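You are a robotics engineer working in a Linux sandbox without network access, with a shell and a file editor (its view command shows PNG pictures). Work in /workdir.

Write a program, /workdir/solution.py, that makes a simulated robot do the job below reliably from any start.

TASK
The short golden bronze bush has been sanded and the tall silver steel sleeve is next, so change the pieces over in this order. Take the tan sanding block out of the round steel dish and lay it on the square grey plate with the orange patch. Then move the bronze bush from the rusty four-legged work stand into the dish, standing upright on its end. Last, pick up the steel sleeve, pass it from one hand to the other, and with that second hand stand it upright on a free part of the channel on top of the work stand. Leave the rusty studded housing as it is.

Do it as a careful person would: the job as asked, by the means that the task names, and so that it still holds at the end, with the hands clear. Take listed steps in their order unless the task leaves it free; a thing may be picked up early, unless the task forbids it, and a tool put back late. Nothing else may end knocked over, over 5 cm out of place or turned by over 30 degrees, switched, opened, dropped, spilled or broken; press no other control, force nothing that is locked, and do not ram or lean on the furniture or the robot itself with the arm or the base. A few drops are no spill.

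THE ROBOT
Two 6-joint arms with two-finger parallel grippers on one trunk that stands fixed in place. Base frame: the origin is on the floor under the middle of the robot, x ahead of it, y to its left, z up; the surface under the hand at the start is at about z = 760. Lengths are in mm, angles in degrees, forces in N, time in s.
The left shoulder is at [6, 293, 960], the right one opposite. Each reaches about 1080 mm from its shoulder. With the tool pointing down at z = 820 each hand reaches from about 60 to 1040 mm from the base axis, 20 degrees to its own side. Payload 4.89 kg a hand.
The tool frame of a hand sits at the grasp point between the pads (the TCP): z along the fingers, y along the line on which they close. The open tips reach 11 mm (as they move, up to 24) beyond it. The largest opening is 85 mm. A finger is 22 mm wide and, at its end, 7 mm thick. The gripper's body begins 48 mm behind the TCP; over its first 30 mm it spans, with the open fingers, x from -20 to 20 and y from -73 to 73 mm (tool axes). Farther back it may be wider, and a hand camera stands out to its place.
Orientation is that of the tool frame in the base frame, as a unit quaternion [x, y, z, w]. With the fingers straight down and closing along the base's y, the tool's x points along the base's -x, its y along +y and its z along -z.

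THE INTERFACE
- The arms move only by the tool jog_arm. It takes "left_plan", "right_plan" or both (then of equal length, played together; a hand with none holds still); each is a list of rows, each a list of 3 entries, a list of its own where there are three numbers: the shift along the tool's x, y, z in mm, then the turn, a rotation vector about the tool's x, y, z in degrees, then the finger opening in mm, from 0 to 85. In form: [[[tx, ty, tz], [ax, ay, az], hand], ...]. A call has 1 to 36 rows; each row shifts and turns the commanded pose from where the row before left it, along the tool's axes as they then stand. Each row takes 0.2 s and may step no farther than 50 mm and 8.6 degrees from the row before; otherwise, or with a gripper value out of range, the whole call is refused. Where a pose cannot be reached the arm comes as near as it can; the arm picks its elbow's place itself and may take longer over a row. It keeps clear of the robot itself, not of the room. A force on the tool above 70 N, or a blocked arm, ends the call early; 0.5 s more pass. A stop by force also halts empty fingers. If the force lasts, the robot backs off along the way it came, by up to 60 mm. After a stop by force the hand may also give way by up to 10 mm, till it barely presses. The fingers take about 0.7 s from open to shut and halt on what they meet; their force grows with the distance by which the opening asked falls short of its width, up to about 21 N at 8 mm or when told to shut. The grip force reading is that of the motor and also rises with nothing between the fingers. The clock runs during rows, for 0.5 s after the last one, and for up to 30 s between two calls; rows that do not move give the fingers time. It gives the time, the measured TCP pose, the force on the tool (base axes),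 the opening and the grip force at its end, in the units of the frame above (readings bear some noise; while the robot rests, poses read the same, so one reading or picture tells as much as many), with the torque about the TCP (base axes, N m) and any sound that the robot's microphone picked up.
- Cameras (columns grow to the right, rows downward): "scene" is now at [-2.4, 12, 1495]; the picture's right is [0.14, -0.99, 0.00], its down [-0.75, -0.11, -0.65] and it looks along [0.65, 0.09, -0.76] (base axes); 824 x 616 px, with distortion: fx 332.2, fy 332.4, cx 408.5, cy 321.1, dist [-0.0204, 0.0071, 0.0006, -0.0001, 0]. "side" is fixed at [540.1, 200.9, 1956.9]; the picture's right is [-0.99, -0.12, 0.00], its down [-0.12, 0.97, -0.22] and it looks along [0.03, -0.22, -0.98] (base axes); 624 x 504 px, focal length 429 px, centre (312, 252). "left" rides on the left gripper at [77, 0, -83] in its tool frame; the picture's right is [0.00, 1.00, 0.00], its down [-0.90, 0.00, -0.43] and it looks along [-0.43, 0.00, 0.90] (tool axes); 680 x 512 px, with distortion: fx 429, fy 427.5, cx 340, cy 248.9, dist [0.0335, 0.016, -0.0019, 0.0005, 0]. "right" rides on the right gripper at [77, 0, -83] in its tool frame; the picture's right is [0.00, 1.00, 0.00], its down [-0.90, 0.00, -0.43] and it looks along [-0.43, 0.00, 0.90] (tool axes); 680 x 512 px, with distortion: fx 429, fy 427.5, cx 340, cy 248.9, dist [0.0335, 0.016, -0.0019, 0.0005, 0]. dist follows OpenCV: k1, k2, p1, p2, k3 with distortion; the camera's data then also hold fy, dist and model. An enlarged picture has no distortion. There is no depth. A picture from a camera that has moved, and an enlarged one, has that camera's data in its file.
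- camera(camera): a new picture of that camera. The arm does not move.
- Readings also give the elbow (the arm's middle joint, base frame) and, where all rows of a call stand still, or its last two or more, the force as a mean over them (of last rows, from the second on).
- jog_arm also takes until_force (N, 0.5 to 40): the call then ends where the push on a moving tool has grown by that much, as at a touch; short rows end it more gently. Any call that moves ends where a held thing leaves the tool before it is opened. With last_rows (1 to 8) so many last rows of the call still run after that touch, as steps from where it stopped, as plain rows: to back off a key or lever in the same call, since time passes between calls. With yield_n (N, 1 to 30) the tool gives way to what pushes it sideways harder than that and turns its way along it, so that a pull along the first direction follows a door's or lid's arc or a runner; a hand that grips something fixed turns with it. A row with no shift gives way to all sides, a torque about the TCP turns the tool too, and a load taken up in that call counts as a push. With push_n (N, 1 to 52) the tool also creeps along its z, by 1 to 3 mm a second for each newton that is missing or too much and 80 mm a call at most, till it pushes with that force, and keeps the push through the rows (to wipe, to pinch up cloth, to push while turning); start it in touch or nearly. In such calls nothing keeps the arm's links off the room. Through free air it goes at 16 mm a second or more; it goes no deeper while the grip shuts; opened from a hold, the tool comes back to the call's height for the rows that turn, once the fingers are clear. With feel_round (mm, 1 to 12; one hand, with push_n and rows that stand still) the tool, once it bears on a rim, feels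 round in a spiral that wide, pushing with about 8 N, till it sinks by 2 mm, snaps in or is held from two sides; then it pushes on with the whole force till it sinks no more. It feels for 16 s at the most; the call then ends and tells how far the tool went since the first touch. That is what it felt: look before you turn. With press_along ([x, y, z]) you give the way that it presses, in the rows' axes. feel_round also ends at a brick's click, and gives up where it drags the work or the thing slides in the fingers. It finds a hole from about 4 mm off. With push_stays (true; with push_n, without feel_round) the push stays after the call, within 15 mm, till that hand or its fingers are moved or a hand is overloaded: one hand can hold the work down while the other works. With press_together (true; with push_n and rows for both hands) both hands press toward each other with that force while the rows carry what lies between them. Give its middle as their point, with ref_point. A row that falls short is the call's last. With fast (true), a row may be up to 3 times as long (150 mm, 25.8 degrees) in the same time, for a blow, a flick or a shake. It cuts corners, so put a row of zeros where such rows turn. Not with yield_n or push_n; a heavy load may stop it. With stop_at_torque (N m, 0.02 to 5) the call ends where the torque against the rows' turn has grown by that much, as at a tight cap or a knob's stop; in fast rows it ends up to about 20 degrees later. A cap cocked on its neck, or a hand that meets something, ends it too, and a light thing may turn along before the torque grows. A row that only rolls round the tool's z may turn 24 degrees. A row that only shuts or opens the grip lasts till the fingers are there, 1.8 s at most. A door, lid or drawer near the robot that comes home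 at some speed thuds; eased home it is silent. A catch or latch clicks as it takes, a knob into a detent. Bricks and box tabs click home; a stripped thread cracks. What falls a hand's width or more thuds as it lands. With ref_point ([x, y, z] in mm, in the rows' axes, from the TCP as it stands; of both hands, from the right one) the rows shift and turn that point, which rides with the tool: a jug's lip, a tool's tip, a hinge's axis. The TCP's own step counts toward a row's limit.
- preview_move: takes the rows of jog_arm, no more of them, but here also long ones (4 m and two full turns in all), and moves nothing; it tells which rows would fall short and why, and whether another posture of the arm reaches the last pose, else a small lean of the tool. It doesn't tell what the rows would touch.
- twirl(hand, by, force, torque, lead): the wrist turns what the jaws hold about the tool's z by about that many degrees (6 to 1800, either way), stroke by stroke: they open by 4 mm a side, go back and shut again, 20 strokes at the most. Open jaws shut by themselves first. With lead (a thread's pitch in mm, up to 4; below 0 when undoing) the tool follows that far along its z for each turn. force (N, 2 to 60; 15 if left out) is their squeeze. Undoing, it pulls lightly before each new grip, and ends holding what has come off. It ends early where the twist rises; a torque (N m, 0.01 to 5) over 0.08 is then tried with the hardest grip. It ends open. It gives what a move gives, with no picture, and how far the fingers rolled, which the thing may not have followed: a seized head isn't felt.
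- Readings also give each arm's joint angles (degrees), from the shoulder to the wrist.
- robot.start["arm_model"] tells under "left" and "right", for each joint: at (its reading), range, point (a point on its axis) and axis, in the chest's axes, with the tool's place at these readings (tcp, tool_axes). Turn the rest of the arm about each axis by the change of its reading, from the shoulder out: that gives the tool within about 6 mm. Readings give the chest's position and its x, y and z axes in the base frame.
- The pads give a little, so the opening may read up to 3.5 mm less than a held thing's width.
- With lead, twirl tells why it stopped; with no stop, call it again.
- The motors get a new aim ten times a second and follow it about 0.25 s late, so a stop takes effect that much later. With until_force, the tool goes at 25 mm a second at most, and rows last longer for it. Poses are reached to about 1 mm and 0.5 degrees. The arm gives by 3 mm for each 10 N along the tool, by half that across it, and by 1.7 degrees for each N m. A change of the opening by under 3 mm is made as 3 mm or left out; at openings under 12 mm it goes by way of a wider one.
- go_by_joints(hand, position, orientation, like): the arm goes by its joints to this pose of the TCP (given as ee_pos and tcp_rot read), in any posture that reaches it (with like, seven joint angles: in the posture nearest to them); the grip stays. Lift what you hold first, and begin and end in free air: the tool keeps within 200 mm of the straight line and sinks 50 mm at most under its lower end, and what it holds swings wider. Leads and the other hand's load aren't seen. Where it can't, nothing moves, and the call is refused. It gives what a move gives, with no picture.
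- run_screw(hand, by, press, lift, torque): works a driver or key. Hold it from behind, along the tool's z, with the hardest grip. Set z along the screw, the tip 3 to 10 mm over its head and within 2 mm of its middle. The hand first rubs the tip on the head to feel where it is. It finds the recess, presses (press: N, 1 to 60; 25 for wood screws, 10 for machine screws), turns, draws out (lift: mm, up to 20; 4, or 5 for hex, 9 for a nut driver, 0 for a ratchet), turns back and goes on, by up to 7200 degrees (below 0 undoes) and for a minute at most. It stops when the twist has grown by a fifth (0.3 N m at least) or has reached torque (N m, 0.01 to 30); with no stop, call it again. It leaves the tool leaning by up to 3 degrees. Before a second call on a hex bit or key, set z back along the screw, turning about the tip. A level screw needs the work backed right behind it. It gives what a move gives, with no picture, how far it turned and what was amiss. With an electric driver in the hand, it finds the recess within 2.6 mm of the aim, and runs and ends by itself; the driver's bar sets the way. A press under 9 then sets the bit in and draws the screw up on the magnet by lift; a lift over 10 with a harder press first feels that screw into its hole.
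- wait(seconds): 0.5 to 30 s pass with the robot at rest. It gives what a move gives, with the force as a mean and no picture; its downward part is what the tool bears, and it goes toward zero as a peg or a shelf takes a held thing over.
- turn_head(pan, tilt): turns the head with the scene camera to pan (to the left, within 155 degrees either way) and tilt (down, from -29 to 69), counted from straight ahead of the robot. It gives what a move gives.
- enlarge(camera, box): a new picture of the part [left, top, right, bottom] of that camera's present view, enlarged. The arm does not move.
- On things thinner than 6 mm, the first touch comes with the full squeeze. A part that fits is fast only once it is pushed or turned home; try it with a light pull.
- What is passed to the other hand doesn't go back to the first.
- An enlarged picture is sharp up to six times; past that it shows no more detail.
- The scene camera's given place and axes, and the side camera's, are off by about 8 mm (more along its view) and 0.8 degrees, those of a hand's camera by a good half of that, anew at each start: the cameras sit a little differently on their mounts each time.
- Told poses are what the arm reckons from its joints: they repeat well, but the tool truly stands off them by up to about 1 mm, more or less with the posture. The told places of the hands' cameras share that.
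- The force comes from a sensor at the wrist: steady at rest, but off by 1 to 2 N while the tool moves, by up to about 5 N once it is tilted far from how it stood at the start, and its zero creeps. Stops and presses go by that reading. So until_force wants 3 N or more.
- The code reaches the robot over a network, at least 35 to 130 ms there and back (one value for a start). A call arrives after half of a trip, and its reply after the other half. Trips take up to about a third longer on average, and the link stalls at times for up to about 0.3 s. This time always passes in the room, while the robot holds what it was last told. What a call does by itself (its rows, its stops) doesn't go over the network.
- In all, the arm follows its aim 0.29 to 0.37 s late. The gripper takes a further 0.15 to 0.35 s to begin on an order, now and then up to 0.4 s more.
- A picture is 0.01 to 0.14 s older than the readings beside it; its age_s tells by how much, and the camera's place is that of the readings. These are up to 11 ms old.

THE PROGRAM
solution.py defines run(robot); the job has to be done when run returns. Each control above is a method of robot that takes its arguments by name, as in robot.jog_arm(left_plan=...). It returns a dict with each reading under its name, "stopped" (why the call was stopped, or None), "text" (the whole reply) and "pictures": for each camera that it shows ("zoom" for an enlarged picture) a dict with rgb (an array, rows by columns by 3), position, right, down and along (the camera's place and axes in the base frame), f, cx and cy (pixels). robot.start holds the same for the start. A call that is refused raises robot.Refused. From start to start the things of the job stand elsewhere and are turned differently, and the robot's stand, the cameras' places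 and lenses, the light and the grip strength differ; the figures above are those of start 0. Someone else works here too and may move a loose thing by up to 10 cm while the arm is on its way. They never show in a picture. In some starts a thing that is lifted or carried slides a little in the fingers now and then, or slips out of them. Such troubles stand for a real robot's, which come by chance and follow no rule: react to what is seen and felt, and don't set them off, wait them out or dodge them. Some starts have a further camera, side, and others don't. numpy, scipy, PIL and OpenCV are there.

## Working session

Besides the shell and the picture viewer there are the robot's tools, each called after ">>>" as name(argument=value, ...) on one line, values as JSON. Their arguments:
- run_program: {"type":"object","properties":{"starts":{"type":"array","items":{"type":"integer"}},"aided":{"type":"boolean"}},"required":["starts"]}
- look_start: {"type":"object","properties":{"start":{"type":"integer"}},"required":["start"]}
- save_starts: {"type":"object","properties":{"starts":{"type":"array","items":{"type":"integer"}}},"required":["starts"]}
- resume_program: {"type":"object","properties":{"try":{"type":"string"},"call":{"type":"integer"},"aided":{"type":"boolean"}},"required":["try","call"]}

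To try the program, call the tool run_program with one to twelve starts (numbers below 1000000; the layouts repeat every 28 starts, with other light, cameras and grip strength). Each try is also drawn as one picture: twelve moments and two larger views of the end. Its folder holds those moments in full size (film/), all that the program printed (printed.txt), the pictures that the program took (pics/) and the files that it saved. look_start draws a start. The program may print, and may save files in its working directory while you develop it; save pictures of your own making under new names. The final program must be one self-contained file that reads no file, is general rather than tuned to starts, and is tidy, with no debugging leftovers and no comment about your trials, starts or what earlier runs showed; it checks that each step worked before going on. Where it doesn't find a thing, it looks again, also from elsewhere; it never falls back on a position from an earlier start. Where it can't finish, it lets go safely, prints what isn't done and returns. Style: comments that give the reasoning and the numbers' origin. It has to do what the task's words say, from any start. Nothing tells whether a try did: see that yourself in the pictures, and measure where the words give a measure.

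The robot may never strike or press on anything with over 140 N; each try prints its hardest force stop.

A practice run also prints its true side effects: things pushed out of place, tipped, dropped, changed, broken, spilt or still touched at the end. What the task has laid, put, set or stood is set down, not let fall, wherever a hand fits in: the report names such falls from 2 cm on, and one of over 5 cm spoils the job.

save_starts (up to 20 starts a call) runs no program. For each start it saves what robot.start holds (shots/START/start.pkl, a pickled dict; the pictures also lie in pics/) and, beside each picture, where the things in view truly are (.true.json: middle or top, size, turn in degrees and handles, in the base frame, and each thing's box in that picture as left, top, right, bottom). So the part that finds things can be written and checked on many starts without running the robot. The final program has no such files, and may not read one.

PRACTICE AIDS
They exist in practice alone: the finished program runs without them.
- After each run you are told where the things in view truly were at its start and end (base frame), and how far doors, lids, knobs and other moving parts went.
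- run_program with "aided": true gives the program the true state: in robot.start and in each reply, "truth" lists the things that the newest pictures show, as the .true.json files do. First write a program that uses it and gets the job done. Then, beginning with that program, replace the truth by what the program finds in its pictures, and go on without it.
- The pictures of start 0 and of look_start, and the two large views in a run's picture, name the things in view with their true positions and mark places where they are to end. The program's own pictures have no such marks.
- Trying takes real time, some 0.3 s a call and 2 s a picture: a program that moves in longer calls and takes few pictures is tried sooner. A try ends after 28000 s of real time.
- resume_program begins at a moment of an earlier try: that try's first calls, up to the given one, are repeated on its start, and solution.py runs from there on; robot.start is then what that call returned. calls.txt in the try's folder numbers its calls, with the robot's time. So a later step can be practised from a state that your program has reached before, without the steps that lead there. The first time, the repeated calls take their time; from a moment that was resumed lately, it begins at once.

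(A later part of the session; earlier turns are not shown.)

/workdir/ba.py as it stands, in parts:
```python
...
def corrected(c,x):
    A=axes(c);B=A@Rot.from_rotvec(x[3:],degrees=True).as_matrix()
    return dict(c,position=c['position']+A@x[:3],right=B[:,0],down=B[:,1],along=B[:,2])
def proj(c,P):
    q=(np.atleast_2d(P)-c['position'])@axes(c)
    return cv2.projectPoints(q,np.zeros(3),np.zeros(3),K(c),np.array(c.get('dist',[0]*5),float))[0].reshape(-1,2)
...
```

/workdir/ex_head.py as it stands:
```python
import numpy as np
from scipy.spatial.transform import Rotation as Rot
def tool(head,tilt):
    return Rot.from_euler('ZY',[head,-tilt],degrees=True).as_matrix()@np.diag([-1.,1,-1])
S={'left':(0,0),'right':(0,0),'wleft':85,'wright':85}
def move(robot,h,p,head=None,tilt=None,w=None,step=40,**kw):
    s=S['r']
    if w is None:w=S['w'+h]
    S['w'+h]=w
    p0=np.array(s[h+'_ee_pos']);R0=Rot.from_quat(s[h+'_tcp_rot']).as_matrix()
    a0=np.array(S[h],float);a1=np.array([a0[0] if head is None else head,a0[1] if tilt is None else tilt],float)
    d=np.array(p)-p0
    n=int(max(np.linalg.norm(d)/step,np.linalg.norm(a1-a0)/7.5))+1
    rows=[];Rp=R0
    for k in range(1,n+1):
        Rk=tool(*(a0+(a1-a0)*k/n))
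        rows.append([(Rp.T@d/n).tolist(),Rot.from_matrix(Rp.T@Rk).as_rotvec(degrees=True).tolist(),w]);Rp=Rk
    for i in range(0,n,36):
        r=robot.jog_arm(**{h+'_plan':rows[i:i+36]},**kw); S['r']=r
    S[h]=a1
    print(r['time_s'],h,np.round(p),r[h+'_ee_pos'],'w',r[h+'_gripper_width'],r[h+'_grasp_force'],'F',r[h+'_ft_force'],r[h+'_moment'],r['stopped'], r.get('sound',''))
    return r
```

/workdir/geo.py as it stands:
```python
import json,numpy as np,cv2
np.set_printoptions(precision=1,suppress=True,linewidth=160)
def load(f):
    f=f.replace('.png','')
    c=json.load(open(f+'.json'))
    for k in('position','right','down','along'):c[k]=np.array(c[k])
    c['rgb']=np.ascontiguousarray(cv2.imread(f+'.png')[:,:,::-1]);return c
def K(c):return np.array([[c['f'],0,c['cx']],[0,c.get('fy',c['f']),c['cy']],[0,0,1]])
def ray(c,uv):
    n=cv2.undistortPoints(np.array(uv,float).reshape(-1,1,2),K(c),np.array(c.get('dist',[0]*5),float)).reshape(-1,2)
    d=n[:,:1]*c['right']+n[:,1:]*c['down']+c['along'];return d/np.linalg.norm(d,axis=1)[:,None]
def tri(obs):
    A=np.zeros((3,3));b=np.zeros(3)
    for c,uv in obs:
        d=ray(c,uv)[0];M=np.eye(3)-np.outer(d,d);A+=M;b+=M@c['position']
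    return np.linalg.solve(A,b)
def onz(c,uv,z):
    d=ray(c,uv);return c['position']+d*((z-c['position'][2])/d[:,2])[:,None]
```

View /tmp/a.png

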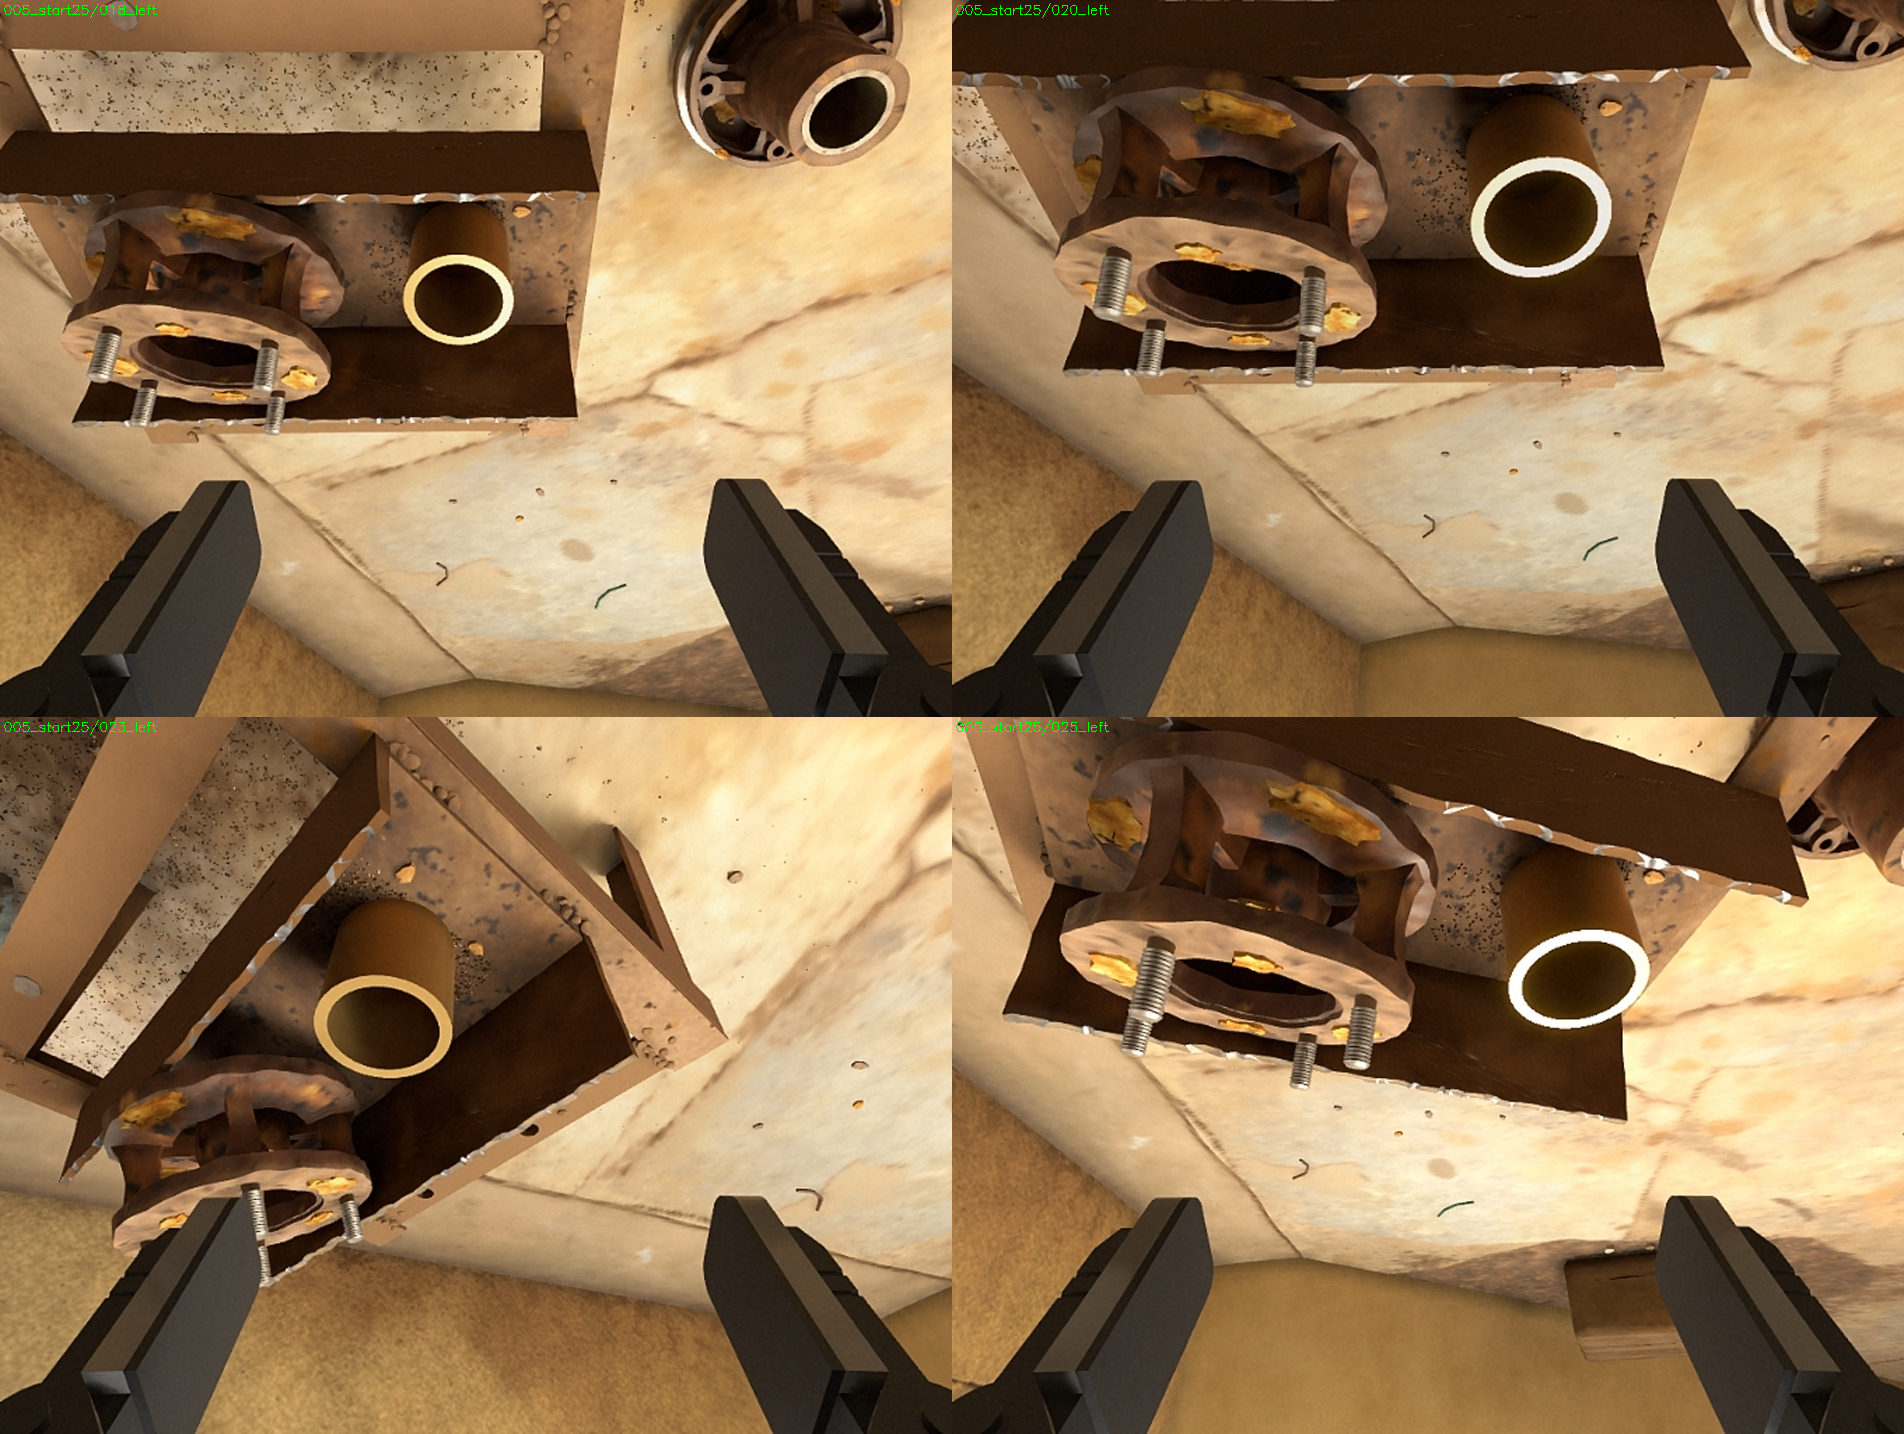

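```bash
cd /workdir; python3 - <<'E'
from ba import *
x=np.load('x25.npy')
P='runs/005_start25/pics/'
C=[corrected(load(P+n+'_left'),x[:6]) for n in('018','020','023','025')]
off=[(0,0),(952,0),(0,717),(952,717)]
def px(i,p):return (np.array(p)-off[i]+.5)/1.4-.5
u=np.array([np.cos(np.radians(15)),np.sin(np.radians(15)),0]);v=np.array([-u[1],u[0],0])
def loc(p):return np.array([(p-[901,40,0])@u,(p-[901,40,0])@v,p[2]])
for n,o in dict(bush=[(458,299),(1540,216),(383,1026),(1579,978)],nt_outer=[(599,190),(1750,66),(376,812),(1808,897)],nt_inner=[(599,199),(1747,78),(389,820),(1804,905)],nb=[(586,130),None,(376,735),(1778,798)],ft_inner=[(577,416),(1663,365),(634,1056),(1627,1118)],fb=[(567,324),(1640,255),(582,937),None],ftr=[(73,422),(1063,369),None,(1004,1014)],
  s1=[(265,387),(1312,327),(265,1280),(1357,1062)],s2=[(273,428),(1305,381),(353,1238),(1302,1082)],s3=[(100,376),(1108,312),None,(1147,1012)],s4=[(141,420),(1150,372),None,(1134,1049)],s1b=[(267,345),(1315,272),(252,1188),(1363,1000)],flake=[(522,211),(1610,106),(405,873),(1654,877)],hole=[(213,357),(1229,286),None,(1252,988)],corner=[(566,436),(1615,386),(727,1037),None]).items():
    p=tri([(C[i],px(i,q)) for i,q in enumerate(o) if q]);print(n,p,loc(p))
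print('bush true',loc(np.array([883,107,1015])))
for z in (1040,1050,1055):
  print(z,'top edge',[loc(onz(C[0],px(0,q),z)[0]) for q in[(331,375),(63,335),(200,303),(230,404)]])
print('bottom edge',[loc(onz(C[0],px(0,q),980)[0]) for q in[(344,295),(85,245)]])
print('frame',[loc(onz(C[0],px(0,q),960)[0]) for q in[(545,54),(15,50),(621,5)]])
print('bush radii',[loc(onz(C[1],px(1,q),1015)[0]) for q in[(1470,224),(1483,223),(1598,210),(1611,208)]])
print('hub',tri([(C[0],px(0,(848,112))),(corrected(load(P+'016_left'),x[:6]),proj(corrected(load(P+'016_left'),x[:6]),[794,313,878])[0])]))
# finger features in tool frame
c=C[0];c0=load(P+'018_left')
T=np.array([[0,1,0],[-.9026,0,-.4305],[-.4305,0,.9026]]).T
ct=corrected(dict(c0,position=np.array([77.,0,-83]),right=T[:,0],down=T[:,1],along=T[:,2]),x[:6])
for q in [(243,481),(203,481),(135,655),(82,655),(719,479),(760,479),(832,654),(886,654)]:
    d=ray(ct,px(0,q))[0];print(q,ct['position']+d*(11-ct['position'][0])/d[0])
for q in [(261,550),(703,548),(180,716),(783,716)]:
    d=ray(ct,px(0,q))[0];print(q,ct['position']+d*(-11-ct['position'][0])/d[0])
E
```

```text
bush [ 882.7  108.4 1013.9] [   0.    70.8 1013.9]
nt_outer [ 821.3  151.5 1007.8] [ -48.1  128.3 1007.8]
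nt_inner [ 824.6  153.1 1007.8] [ -44.6  129.1 1007.8]
nb [814.2 150.1 960.4] [-55.3 128.8 960.4]
ft_inner [ 933.   183.1 1023. ] [  67.9  130.  1023. ]
fb [916.3 178.5 967.4] [ 50.6 129.8 967.4]
ftr [ 999.5  -62.8 1023.9] [  68.6 -124.8 1023.9]
s1 [ 909.7   37.4 1069.2] [   7.7   -4.8 1069.2]
s2 [ 960.8   37.  1040.7] [  57.   -18.4 1040.7]
s3 [ 913.2  -20.  1069. ] [  -3.8  -61.1 1069. ]
s4 [ 965.4  -19.8 1045. ] [  46.7  -74.5 1045. ]
s1b [ 903.3   34.1 1045.6] [   0.7   -6.3 1045.6]
flake [856.3 132.7 967.4] [-19.2 101.1 967.4]
hole [ 929.6    6.2 1031.4] [  18.8  -40.1 1031.4]
corner [1011.6  214.9  959.8] [152.1 140.4 959.8]
bush true [  -0.    69.4 1015. ]
1040 top edge [array([  22.6,   14.6, 1040. ]), array([  -0.3,  -90.7, 1040. ]), array([ -16.5,  -30.8, 1040. ]), array([  40.4,  -34.2, 1040. ])]
1050 top edge [array([  13.5,   17.9, 1050. ]), array([  -8.3,  -82.1, 1050. ]), array([ -23.6,  -25.2, 1050. ]), array([  30.3,  -28.5, 1050. ])]
1055 top edge [array([   9. ,   19.6, 1055. ]), array([ -12.3,  -77.7, 1055. ]), array([ -27.2,  -22.4, 1055. ]), array([  25.3,  -25.6, 1055. ])]
bottom edge [array([ 21.3,  10.6, 980. ]), array([  -7.7, -108. ,  980. ])]
frame [array([-87.4, 108.4, 960. ]), array([ -87. , -110.7,  960. ]), array([-104.9,  137.5,  960. ])]
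bush radii [array([   2.1,   45.8, 1015. ]), array([   1.7,   50.5, 1015. ]), array([  -3.2,   90.6, 1015. ]), array([  -4.,   95., 1015.])]
hub [792.1 310.5 883.3]
(243, 481) [ 11.  -41.3   7.3]
(203, 481) [ 11.  -48.2   7.4]
(135, 655) [ 11.  -42.  -26.7]
(82, 655) [ 11.  -48.4 -26.5]
(719, 479) [11.  41.9  7.5]
(760, 479) [11.  48.9  7.6]
(832, 654) [ 11.   42.9 -26.5]
(886, 654) [ 11.   49.2 -26.3]
(261, 550) [-11.  -43.7  13.9]
(703, 548) [-11.   44.6  14.2]
(180, 716) [-11.  -44.2 -19.5]
(783, 716) [-11.   44.5 -19.4]
```

```bash
mkdir -p /workdir/src; cd /workdir; cat > plan0.py <<'E'
import numpy as np,pickle
np.set_printoptions(precision=1,suppress=True,linewidth=160)
def unit(v): return v/np.linalg.norm(v,axis=-1,keepdims=True)
def tool_axes(heading,tilt):
    h,t=np.broadcast_arrays(np.radians(heading),np.radians(tilt))
    z=np.stack([np.sin(t)*np.cos(h),np.sin(t)*np.sin(h),-np.cos(t)],-1)
    y=np.stack([-np.sin(h),np.cos(h),0*h],-1)
    return np.stack([np.cross(y,z),y,z],-1)
def tip_reach(w): return 11+np.sqrt(57.15**2-(w/2-4.7)**2)-42.9
def gripper_balls(w):
    h,tip=w/2,tip_reach(w);B=[]
    for s in(-1,1):
        for x in(-7,7):
            B+=[(x,s*(h+3.5),tip-dz,4) for dz in(4,13,22,31)]
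        B+=[(x,s*(h+8),tip-dz,7) for x in(-3,3) for dz in(20,33)]
        B+=[(x,s*y,z,11) for x in(-3,3) for y,z in((h+11,tip-44),(h+21,tip-53),((h+81)/2,(tip-140)/2),(60,-87))]
        B+=[(x,s*y,z,10) for x in(-10,10) for y,z in((h/2+12,-58),(12,-72),(35,-80))]
    B+=[(0,0,-68,20),(0,0,-105,38),(0,0,-135,40),(0,0,-165,42),(0,0,-200,44),(0,0,-242,52),(77,0,-90,26),(48,0,-112,16)]
    return np.array(B,float)
def arm(side,P):
    P=np.atleast_2d(P);R=tool_axes(P[:,3],P[:,4]);z=R[:,:,2]
    base=np.array([60,420*side,960.]);s=-133.3*side
    W=P[:,:3]-242*z;d=W-base
    phi=np.arctan2(d[:,1],d[:,0])-np.arcsin(s/np.hypot(d[:,0],d[:,1]))
    a=np.stack([np.cos(phi),np.sin(phi),0*phi],-1);n=np.cross([0,0,1],a)
    w=unit(np.cross(z,n));K=W-99.7*w-s*n-base
    L=np.linalg.norm(K,axis=1)
    bend=np.degrees(np.arccos(np.clip((L**2-425**2-392.2**2)/(2*425*392.2),-1,1)))
    j6=np.degrees(np.arccos((z*n).sum(1)))
    j7=np.degrees(np.arctan2(-(w*R[:,:,1]).sum(1),-(w*R[:,:,0]).sum(1)))*side
    return -side*np.degrees(phi),bend,j6,j7,817.2-L
def balls(P,w):
    B=gripper_balls(w);R=tool_axes(P[3],P[4]);return P[:3]+B[:,:3]@R.T,B[:,3]
def grip(pt,h,t,fw):return np.r_[np.array(pt)-fw*tool_axes(h,t)[:,2],h,t]
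def cyl(c,r,z1):
    def f(p):
        a=np.hypot(p[:,0]-c[0],p[:,1]-c[1])-r;b=p[:,2]-z1
        return np.hypot(np.maximum(a,0),np.maximum(b,0))+np.minimum(np.maximum(a,b),0)
    return f
def box(u0,u1,z1):
    def f(p):
        a=np.abs(p[:,0]-(u0+u1)/2)-(u1-u0)/2;b=p[:,2]-z1
        return np.hypot(np.maximum(a,0),np.maximum(b,0))+np.minimum(np.maximum(a,b),0)
    return f
if __name__=='__main__':
    print(arm(1,[820,75,1100,15,45]),'22.3 70.5 115.4 28.7');print(arm(-1,[580,0,950,0,0]),'27.4 85.2 90 27.3')
    obs=dict(h=cyl((15,-41),58,1052),s=cyl((22,-40),45,1075),n=box(-55,-44,1009),f=box(55,72,1024),fl=box(-118,152,966))
    print('bush')
    for t in(25,30,35,40,45):
        o=[]
        for h in(0,-10,-20,-30,-40,-50,-60,-70):
            P=grip((0,69.4,1001),h,t,8);c,r=balls(P,66)
            cl={k:(f(c)-r).min() for k,f in obs.items()};k=min(cl,key=cl.get)
            reach=arm(1,np.r_[grip((983,107,1001+55),h+15,t,8)])[4][0]
            o.append(f'{h}:{k}{cl[k]:.0f}/{reach:.0f}')
        print(t,*o)
    print('handover')
    for t1,h1,t2,h2 in[(45,143,65,92),(45,143,70,92),(45,143,60,92),(35,143,70,92),(45,143,80,95),(20,143,75,92),(60,140,70,95)]:
        o=[]
        for dh in(90,105,120,135,150,180):
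            a,ra=balls(grip((0,0,h1),0,t1,6),40);m=99
            for w in(40,70,85):
                b,rb=balls(grip((0,0,h2),dh,t2,6),w)
                a2,_=balls(grip((0,0,h1),0,t1,6),125-w if w!=70 else 40)
                for aa in(a,a2) if w==40 else (a,): m=min(m,(np.linalg.norm(aa[:,None]-b,axis=2)-ra[:,None]-rb).min())
            o.append(f'{dh}:{m:.0f}')
        print(t1,h1,t2,h2,*o)
E
python3 plan0.py
```

```text
(array([22.4]), array([70.3]), array([64.6]), array([28.4]), array([148.9])) 22.3 70.5 115.4 28.7
(array([27.4]), array([85.2]), array([90.]), array([27.4]), array([215.4])) 27.4 85.2 90 27.3
bush
25 0:h-5/-19 -10:h3/-10 -20:h12/-4 -30:n10/-1 -40:n5/-1 -50:n1/-5 -60:n-2/-12 -70:n-4/-22
30 0:h-3/-2 -10:h5/9 -20:n12/16 -30:n8/20 -40:n5/19 -50:n1/15 -60:n-2/7 -70:n-4/-4
35 0:h-1/14 -10:h8/26 -20:n9/35 -30:n7/39 -40:n4/39 -50:n0/34 -60:n-3/25 -70:n-4/12
40 0:h0/29 -10:n9/42 -20:n6/52 -30:n5/57 -40:n2/57 -50:n-0/52 -60:n-7/42 -70:n-8/28
45 0:h2/42 -10:n7/57 -20:n4/67 -30:n3/73 -40:n0/73 -50:n-1/68 -60:n-16/57 -70:n-19/42
handover
45 143 65 92 90:2 105:1 120:5 135:13 150:12 180:15
45 143 70 92 90:7 105:6 120:10 135:16 150:14 180:18
45 143 60 92 90:-4 105:-4 120:0 135:7 150:10 180:13
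35 143 70 92 90:8 105:7 120:11 135:15 150:14 180:18
45 143 80 95 90:16 105:15 120:18 135:17 150:16 180:18
20 143 75 92 90:15 105:13 120:17 135:16 150:17 180:20
60 140 70 95 90:3 105:3 120:6 135:9 150:11 180:12
```

```bash
cd /workdir; cat > aid1_body.py <<'E'
def grip(pt,h,t,fw):return np.array(pt,float)-fw*tool(h,t)[:,2]
T={}
def see(robot,cam):
    r=robot.camera(camera=cam)
    for t in r['truth'] if isinstance(r['truth'],list) else r['truth']['things']:
        n=t['name'];c=np.array(t.get('centre',t.get('top')))
        if n in ('sanding block','bronze bush','shaft sleeve','motor base plate','steel parts dish','studded suction housing'):
            if n not in T or np.abs(c-T[n]['c']).max()>1.5: print('   SEE',cam,n,c,t['yaw'],t.get('tilt'))
        T[n]=dict(t,c=c)
def pos(h):return np.array(S['r'][h+'_ee_pos'])
def fingers(robot,h,w):
    S['w'+h]=w
    r=robot.jog_arm(**{h+'_plan':[[[0,0,0],[0,0,0],w]]*2});S['r']=r
    print(r['time_s'],h,'fingers',r[h+'_ee_pos'],r[h+'_gripper_width'],r[h+'_grasp_force'],r[h+'_ft_force'],r['stopped'])
def run(robot):
    S['r']=robot.start
    up=np.array([0,0,1.])
    move(robot,'left',[450,380,1230]);see(robot,'scene');see(robot,'left')
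    b=T['sanding block']['c']
    move(robot,'right',[b[0],b[1],1000],90);see(robot,'right');see(robot,'scene')
    b=T['sanding block']['c']
    move(robot,'right',[b[0],b[1],870],90,w=78);see(robot,'right')
    b=T['sanding block']['c']
    move(robot,'right',[b[0],b[1],870],90,w=78)
    move(robot,'right',[b[0],b[1],803],step=5,until_force=8);see(robot,'right')
    fingers(robot,'right',0)
    move(robot,'right',[b[0],b[1],900],step=20);see(robot,'right')
    p=T['motor base plate']['c']
    move(robot,'right',[p[0],p[1],900],step=30);see(robot,'right');see(robot,'scene')
    p=T['motor base plate']['c']
    move(robot,'right',[p[0],p[1],830],step=30);see(robot,'right')
    r=move(robot,'right',[p[0],p[1],785],step=2,until_force=4);print(r['text'][:300])
    fingers(robot,'right',80)
    move(robot,'right',[p[0],p[1],950]);see(robot,'right')
    move(robot,'right',[420,-250,1150],0,w=85);see(robot,'scene')
    c=T['bronze bush']['c']
    move(robot,'left',c+[-110,0,170],5,20);see(robot,'left')
    c=T['bronze bush']['c'];g=grip(c+11*up,0,35,8)
    move(robot,'left',g+[-10,0,80],0,35,w=66);see(robot,'left')
    c=T['bronze bush']['c'];g=grip(c+11*up,0,35,8);home=c.copy()
    move(robot,'left',g+40*up)
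    move(robot,'left',g,step=4,until_force=8);see(robot,'left')
    fingers(robot,'left',0)
    move(robot,'left',g+70*up,step=15);see(robot,'left');see(robot,'scene')
    d=T['nut dish']['c'];s=T['shaft sleeve']['c']
    hd=max((-90,-45,0,45),key=lambda h:np.linalg.norm(d[:2]-100*tool(h,90)[:2,2]-s[:2])-abs(h+20)*.1)
    g=grip(d+36*up,hd,35,8)
    move(robot,'left',[g[0],g[1],1070],hd,step=30);see(robot,'left')
    move(robot,'left',g+90*up,step=30);see(robot,'left');see(robot,'scene')
    move(robot,'left',g+25*up,step=20);see(robot,'left')
    move(robot,'left',g-20*up,step=2,until_force=4)
    fingers(robot,'left',75)
    move(robot,'left',g+200*up);see(robot,'left')
    move(robot,'left',[450,450,1200],0,0,w=85);see(robot,'scene')
    s=T['shaft sleeve']['c'];hd=60
    g=grip(s+58*up,hd,45,6)
    move(robot,'right',g+170*up-[30,50,0],hd,30);see(robot,'right')
    s=T['shaft sleeve']['c'];g=grip(s+58*up,hd,45,6)
    move(robot,'right',g+70*up,hd,45);see(robot,'right')
    s=T['shaft sleeve']['c'];g=grip(s+58*up,hd,45,6)
    move(robot,'right',g+70*up,hd,45)
    move(robot,'right',g,step=5,until_force=8);see(robot,'right')
    fingers(robot,'right',0)
    move(robot,'right',g+140*up,step=15);see(robot,'right')
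    m=np.array([580,140,985.])
    move(robot,'right',grip(m+58*up,85,45,6),85,45,step=25);see(robot,'right');see(robot,'scene')
    m=T['shaft sleeve']['c'];g=grip(m+7*up,-50,70,6);back=-tool(-50,70)[:,2]
    move(robot,'left',g+150*back,-50,70);see(robot,'left')
    move(robot,'left',g+70*back);see(robot,'left')
    move(robot,'left',g,step=5,until_force=8);see(robot,'left');see(robot,'scene')
    fingers(robot,'left',0)
    fingers(robot,'right',85)
    move(robot,'right',pos('right')-120*tool(85,45)[:,2],step=25);see(robot,'right');see(robot,'left')
    move(robot,'right',[420,-250,1150],0,0);see(robot,'scene')
    g=grip(home+67*up,10,70,6)
    move(robot,'left',[g[0]-200,g[1],g[2]+90],10,step=25);see(robot,'left')
    move(robot,'left',g+90*up,step=25);see(robot,'left');see(robot,'scene')
    move(robot,'left',g+25*up,step=15);see(robot,'left')
    move(robot,'left',g-20*up,step=2,until_force=4);see(robot,'left')
    fingers(robot,'left',85)
    move(robot,'left',pos('left')-130*tool(10,70)[:,2],step=20);see(robot,'left')
    move(robot,'left',[500,380,1230],0,0);see(robot,'scene')
E
cat ex_head.py aid1_body.py > solution.py
```

```text
(no output)
```

>>> run_program(starts=[0], aided=true)

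```text
start 0: the program crashed; ended at 84 s after 65 calls; force stops 0; side effects: shaft sleeve tipped; picture: runs/006_start0/film.png
truly, at the start (base frame, mm): sanding block middle [580.0, 0.0, 793.0], turned -90.0 degrees; motor base plate middle [506.0, -276.0, 767.0], turned -103.0 degrees; bronze bush middle [933.0, 107.0, 990.0], turned -90.0 degrees; nut dish top [580.0, 0.0, 774.0], turned -90.0 degrees; shaft sleeve middle [464.0, 401.0, 845.0], turned 177.0 degrees; work stand channel top [951.0, 40.0, 965.0], turned -75.0 degrees
truly, at the end (base frame, mm): sanding block middle [506.0, -275.0, 789.0], turned -90.0 degrees; motor base plate middle [506.0, -276.0, 767.0], turned -103.0 degrees; bronze bush middle [567.0, 13.0, 799.0], turned -51.0 degrees; nut dish top [582.0, 4.0, 774.0], turned -83.0 degrees; shaft sleeve middle [436.0, 142.0, 780.0], turned -39.0 degrees; work stand channel top [951.0, 40.0, 965.0], turned -75.0 degrees; steel parts dish middle [582.0, 4.0, 781.0], turned -83.0 degrees; short bearing housing middle [705.0, 361.0, 794.0], turned -43.0 degrees; tall bearing housing middle [844.0, 314.0, 819.0], turned -65.0 degrees; steel work stand middle [970.0, 42.0, 892.0], turned -75.0 degrees; studded suction housing middle [972.0, 3.0, 1022.0], turned -87.0 degrees
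 -2.8] [0.19, -0.09, 0.11] stopped in row 11 (left hand): the force on the tool changed by as much as was asked; the commanded pose now lies on the row's line, as far along as the tool got 
56.0 left fingers [576.6, -2.7, 825.9] 74.9 0.0 [-0.8, -1.3, -0.1] None
57.8 left [ 577.   -3. 1017.] [576.3, -3.6, 1016.6] w 74.9 0.0 F [-0.3, -1.0, -0.8] [0.16, -0.1, 0.07] None 
   SEE left bronze bush [580.   0. 799.] -50.0 0
61.2 left [ 450  450 1200] [448.1, 448.6, 1201.3] w 84.7 0.1 F [-0.1, -0.2, 0.6] [0.05, -0.03, 0.01] None 
66.2 right [ 432.  347. 1077.] [432.4, 347.3, 1076.9] w 85.1 0.0 F [-0.2, 1.2, 0.2] [-0.17, 0.05, -0.07] None 
68.5 right [462. 397. 977.] [461.3, 398.3, 978.5] w 85.1 0.1 F [-0.7, 1.5, 0.5] [-0.18, 0.07, -0.14] None 
69.6 right [462. 397. 977.] [462.2, 396.7, 977.0] w 85.1 0.1 F [-0.9, 1.1, 0.8] [-0.19, 0.08, -0.14] None 
73.1 right [462. 397. 907.] [462.0, 396.9, 907.5] w 85.1 0.0 F [-0.4, 1.7, 1.0] [-0.25, 0.13, -0.15] None 
75.1 right fingers [462.1, 397.2, 907.7] 39.9 20.9 [-2.6, 1.3, 0.6] None
77.9 right [ 462.  397. 1047.] [461.9, 396.3, 1046.6] w 39.9 20.6 F [-0.8, 1.5, -11.6] [-0.22, 0.07, -0.18] None 
   SEE right shaft sleeve [465. 400. 983.] 178.0 1
81.0 right [ 580.  136. 1047.] [571.7, 150.6, 1047.8] w 0.0 15.9 F [-0.7, 1.7, 0.3] [-0.22, 0.05, -0.14] stopped in row 12 (right hand): the held thing left the tool; the commanded pose is now the measured one 
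   SEE right bronze bush [567.  13. 799.] -51.0 0
   SEE right shaft sleeve [477. 109. 780.] -39.0 90
   SEE right steel parts dish [582.   4. 781.] -83.0 0
   SEE scene shaft sleeve [473. 112. 780.] -39.0 90
83.5 left [379. 224. 840.] [403.9, 305.2, 970.8] w 84.7 0.1 F [-0.7, 0.1, 0.2] [0.0, -0.09, 0.07] None 
   SEE left shaft sleeve [436. 142. 780.] -39.0 90
Traceback (most recent call last):
  File "solution.py", line 91, in run
    move(robot,'left',g+70*back);see(robot,'left')
    ~~~~^^^^^^^^^^^^^^^^^^^^^^^^
  File "solution.py", line 19, in move
    r=robot.jog_arm(**{h+'_plan':rows[i:i+36]},**kw); S['r']=r
Refused: row 1 steps farther than a row can; nothing moved
```

```bash
cd /workdir; head -48 runs/006_start0/printed.txt | cut -c1-210
```

```text
2.2 left [ 450  380 1230] [450.3, 380.1, 1230.0] w 85.1 0.0 F [-1.2, -0.5, 0.9] [0.08, -0.18, 0.01] None 
   SEE scene sanding block [580.   0. 793.] -90.0 0
   SEE scene motor base plate [ 506. -276.  767.] -103.0 0
   SEE scene bronze bush [933. 107. 990.] -90.0 0
   SEE scene shaft sleeve [464. 401. 845.] 177.0 0
5.7 right [ 580.    0. 1000.] [580.2, -0.0, 1000.2] w 85.1 0.0 F [-0.1, 0.0, -0.3] [0.01, -0.01, 0.01] None 
   SEE right steel parts dish [580.   0. 781.] -90.0 0
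   SEE right studded suction housing [ 972.    3. 1022.] -87.0 25
7.4 right [580.   0. 870.] [578.9, 0.2, 869.7] w 77.9 0.1 F [0.1, 0.4, -0.2] [-0.04, 0.0, 0.03] None 
8.4 right [580.   0. 870.] [579.6, 0.2, 869.5] w 77.9 0.0 F [0.0, -0.1, -0.1] [0.01, 0.0, 0.02] None 
12.0 right [580.   0. 803.] [580.3, -0.7, 802.6] w 77.9 0.0 F [0.0, -0.2, 0.1] [0.03, 0.01, 0.01] None 
14.3 right fingers [580.1, -0.2, 803.9] 61.9 20.6 [-0.2, -0.1, 3.3] None
16.0 right [580.   0. 900.] [580.3, -0.0, 898.4] w 61.9 21.3 F [0.4, -0.5, -0.5] [0.1, 0.06, 0.0] None 
   SEE right sanding block [580.   0. 889.] -90.0 0
18.9 right [ 506. -276.  900.] [505.7, -275.8, 900.6] w 61.9 20.2 F [-0.1, 0.1, -0.6] [-0.03, 0.0, 0.02] None 
   SEE right sanding block [ 505. -275.  891.] -90.0 0
20.4 right [ 506. -276.  830.] [506.1, -275.7, 829.9] w 61.9 20.8 F [0.2, 0.0, -0.4] [0.0, 0.04, 0.03] None 
   SEE right sanding block [ 506. -275.  820.] -90.0 0
24.6 right [ 506. -276.  785.] [506.6, -276.0, 799.2] w 61.9 21.1 F [0.4, 0.0, 0.1] [-0.01, 0.03, 0.03] stopped in row 18 (right hand): the force on the tool changed by as much as was asked; the commanded pose 
time_s: 24.6
left_ee_pos: [450.3, 379.9, 1229.9]
left_tcp_rot: [0.0, 1.0, 0.0, -0.001]
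left_ft_force: [-0.3, -0.2, 0.6]
left_moment: [0.03, -0.05, 0.0]
left_gripper_width: 85.1
left_grasp_force: 0.1
left_joint angles: [-14.1, -15.0, 0.0, 90.0, 74.9, 90.0, -14.2]
left_elbow: [-45.0, 385.8, 1371.0]
ri
26.3 right fingers [506.6, -276.0, 799.2] 80.2 0.1 [0.3, -0.2, 0.1] None
27.9 right [ 506. -276.  950.] [505.2, -276.2, 950.1] w 80.2 0.0 F [0.0, -0.2, 0.0] [0.04, 0.03, 0.0] None 
   SEE right sanding block [ 506. -275.  789.] -90.0 0
31.3 right [ 420 -250 1150] [419.2, -249.5, 1150.5] w 85.1 0.1 F [0.1, 0.4, -0.2] [-0.04, 0.02, 0.0] None 
34.5 left [ 823.  107. 1160.] [822.7, 106.9, 1160.3] w 85.1 0.0 F [-1.1, -0.7, -1.1] [0.09, -0.21, 0.05] None 
36.2 left [ 918.  107. 1088.] [919.3, 107.4, 1088.4] w 66.5 0.0 F [-1.1, -0.9, -0.8] [0.11, -0.23, 0.11] None 
37.4 left [ 928.  107. 1048.] [928.2, 106.4, 1047.3] w 66.5 0.0 F [-1.2, -0.8, -0.4] [0.1, -0.2, 0.12] None 
40.1 left [ 928.  107. 1008.] [927.7, 108.0, 1007.5] w 66.5 0.1 F [-1.2, -0.2, -0.5] [0.03, -0.2, 0.06] None 
42.5 left fingers [927.7, 107.9, 1007.6] 49.0 20.7 [-1.1, -0.2, -0.6] None
44.2 left [ 928.  107. 1078.] [929.2, 106.9, 1076.8] w 49.0 20.6 F [-1.2, -0.3, -3.0] [0.05, -0.18, 0.06] None 
   SEE left bronze bush [ 934.  107. 1060.] -90.0 0
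47.7 left [ 577.   -3. 1070.] [575.9, -1.4, 1071.2] w 49.0 20.8 F [-0.5, -1.3, -3.4] [0.19, -0.1, 0.08] None 
   SEE left bronze bush [ 579.    2. 1047.] -46.0 1
49.8 left [577.  -3. 907.] [576.6, -3.1, 907.0] w 49.0 20.5 F [0.1, -1.6, -3.0] [0.19, -0.01, 0.15] None 
   SEE left bronze bush [580.   0. 881.] -49.0 1
51.5 left [577.  -3. 842.] [576.5, -3.4, 841.5] w 49.0 20.9 F [-0.4, -0.9, -3.7] [0.15, -0.1, 0.08] None 
   SEE left bronze bush [580.   0. 815.] -49.0 1
54.3 left [577.  -3. 797.] [576.6, -2.8, 825.9] w 49.0 20.8 F [-0.2, -1.6, -2.8] [0.19, -0.09, 0.11] stopped in row 11 (left hand): the force on the tool changed by as much as was asked; the commanded pose now 
56.0 left fingers [576.6, -2.7, 825.9] 74.9 0.0 [-0.8, -1.3, -0.1] None
```

View /workdir/runs/006_start0/film.png

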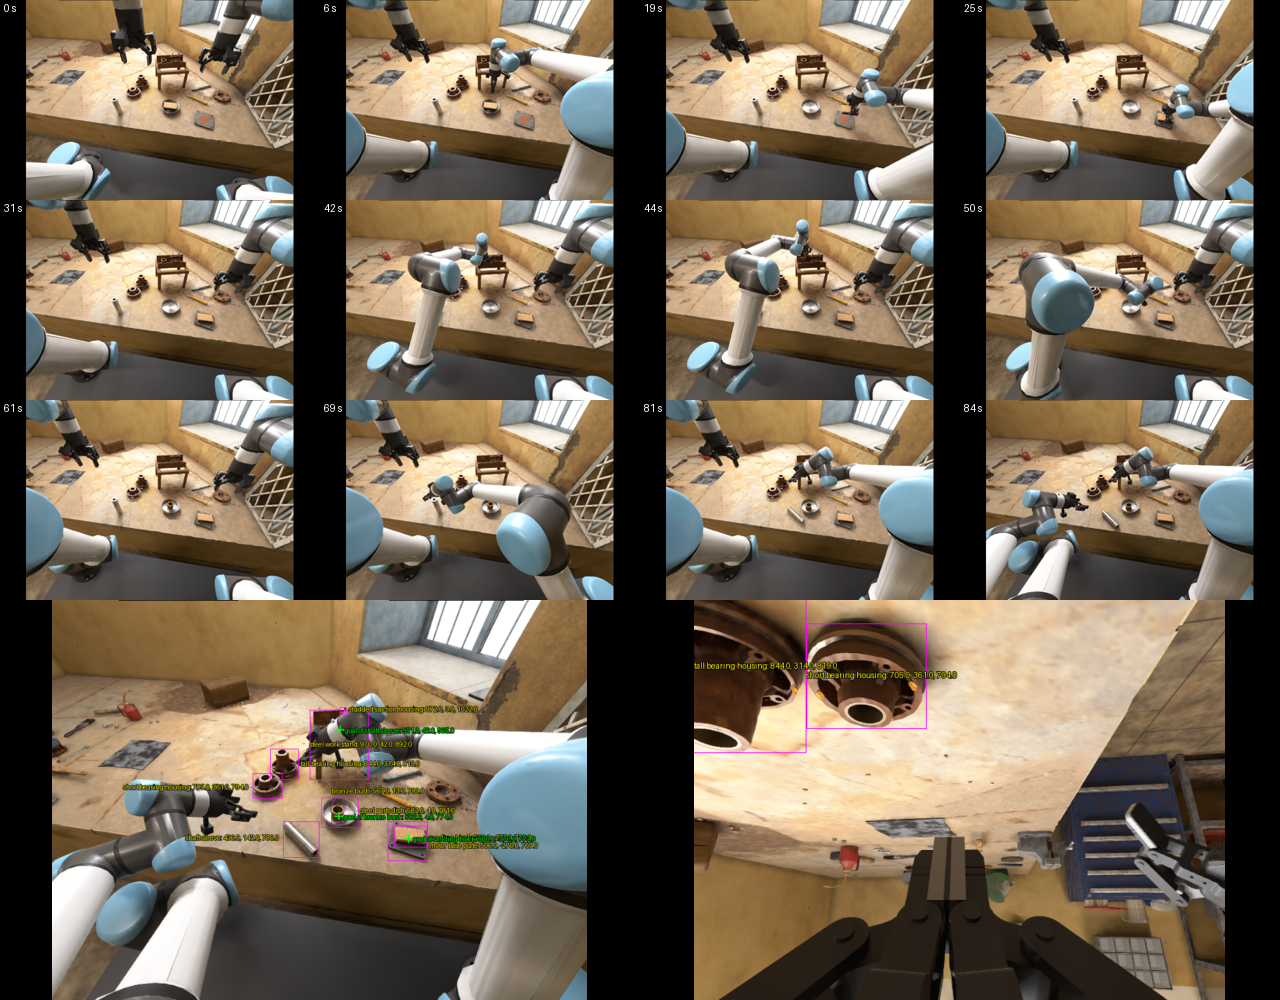

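```bash
cd /workdir; python3 - <<'E'
b=open('aid1_body.py').read()
b=b.replace("print('   SEE',cam,n,c,t['yaw'],t.get('tilt'))","print('   SEE',cam,n,c,t['yaw'],t.get('tilt'),'rel',np.round(c-pos(cam),0) if cam!='scene' else '')")
b=b.replace(";print(r['text'][:300])","")
b=b.replace("""    move(robot,'right',grip(m+58*up,85,45,6),85,45,step=25);see(robot,'right');see(robot,'scene')
""","""    move(robot,'right',(pos('right')+grip(m+58*up,85,45,6))/2,72,45,step=25);see(robot,'right')
    move(robot,'right',grip(m+58*up,85,45,6),85,45,step=25);see(robot,'right');see(robot,'scene')
""")
open('aid1_body.py','w').write(b)
h=open('ex_head.py').read()
h=h.replace("    return r\n","    if r['stopped'] and 'left the tool' in r['stopped']:\n        for k in range(3):\n            see(robot,'scene');robot.wait(seconds=2)\n        raise Lost\n    return r\n").replace("S={","class Lost(Exception):pass\nS={").replace("r['stopped'], r.get","(r['stopped'] or '')[:70], r.get")
open('ex_head.py','w').write(h)
E
(cat ex_head.py aid1_body.py | sed 's/^def run(robot)/def job(robot)/'; printf 'def run(robot):\n    try: job(robot)\n    except Lost: print("LOST")\n') > solution.py
```

```text
(no output)
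```

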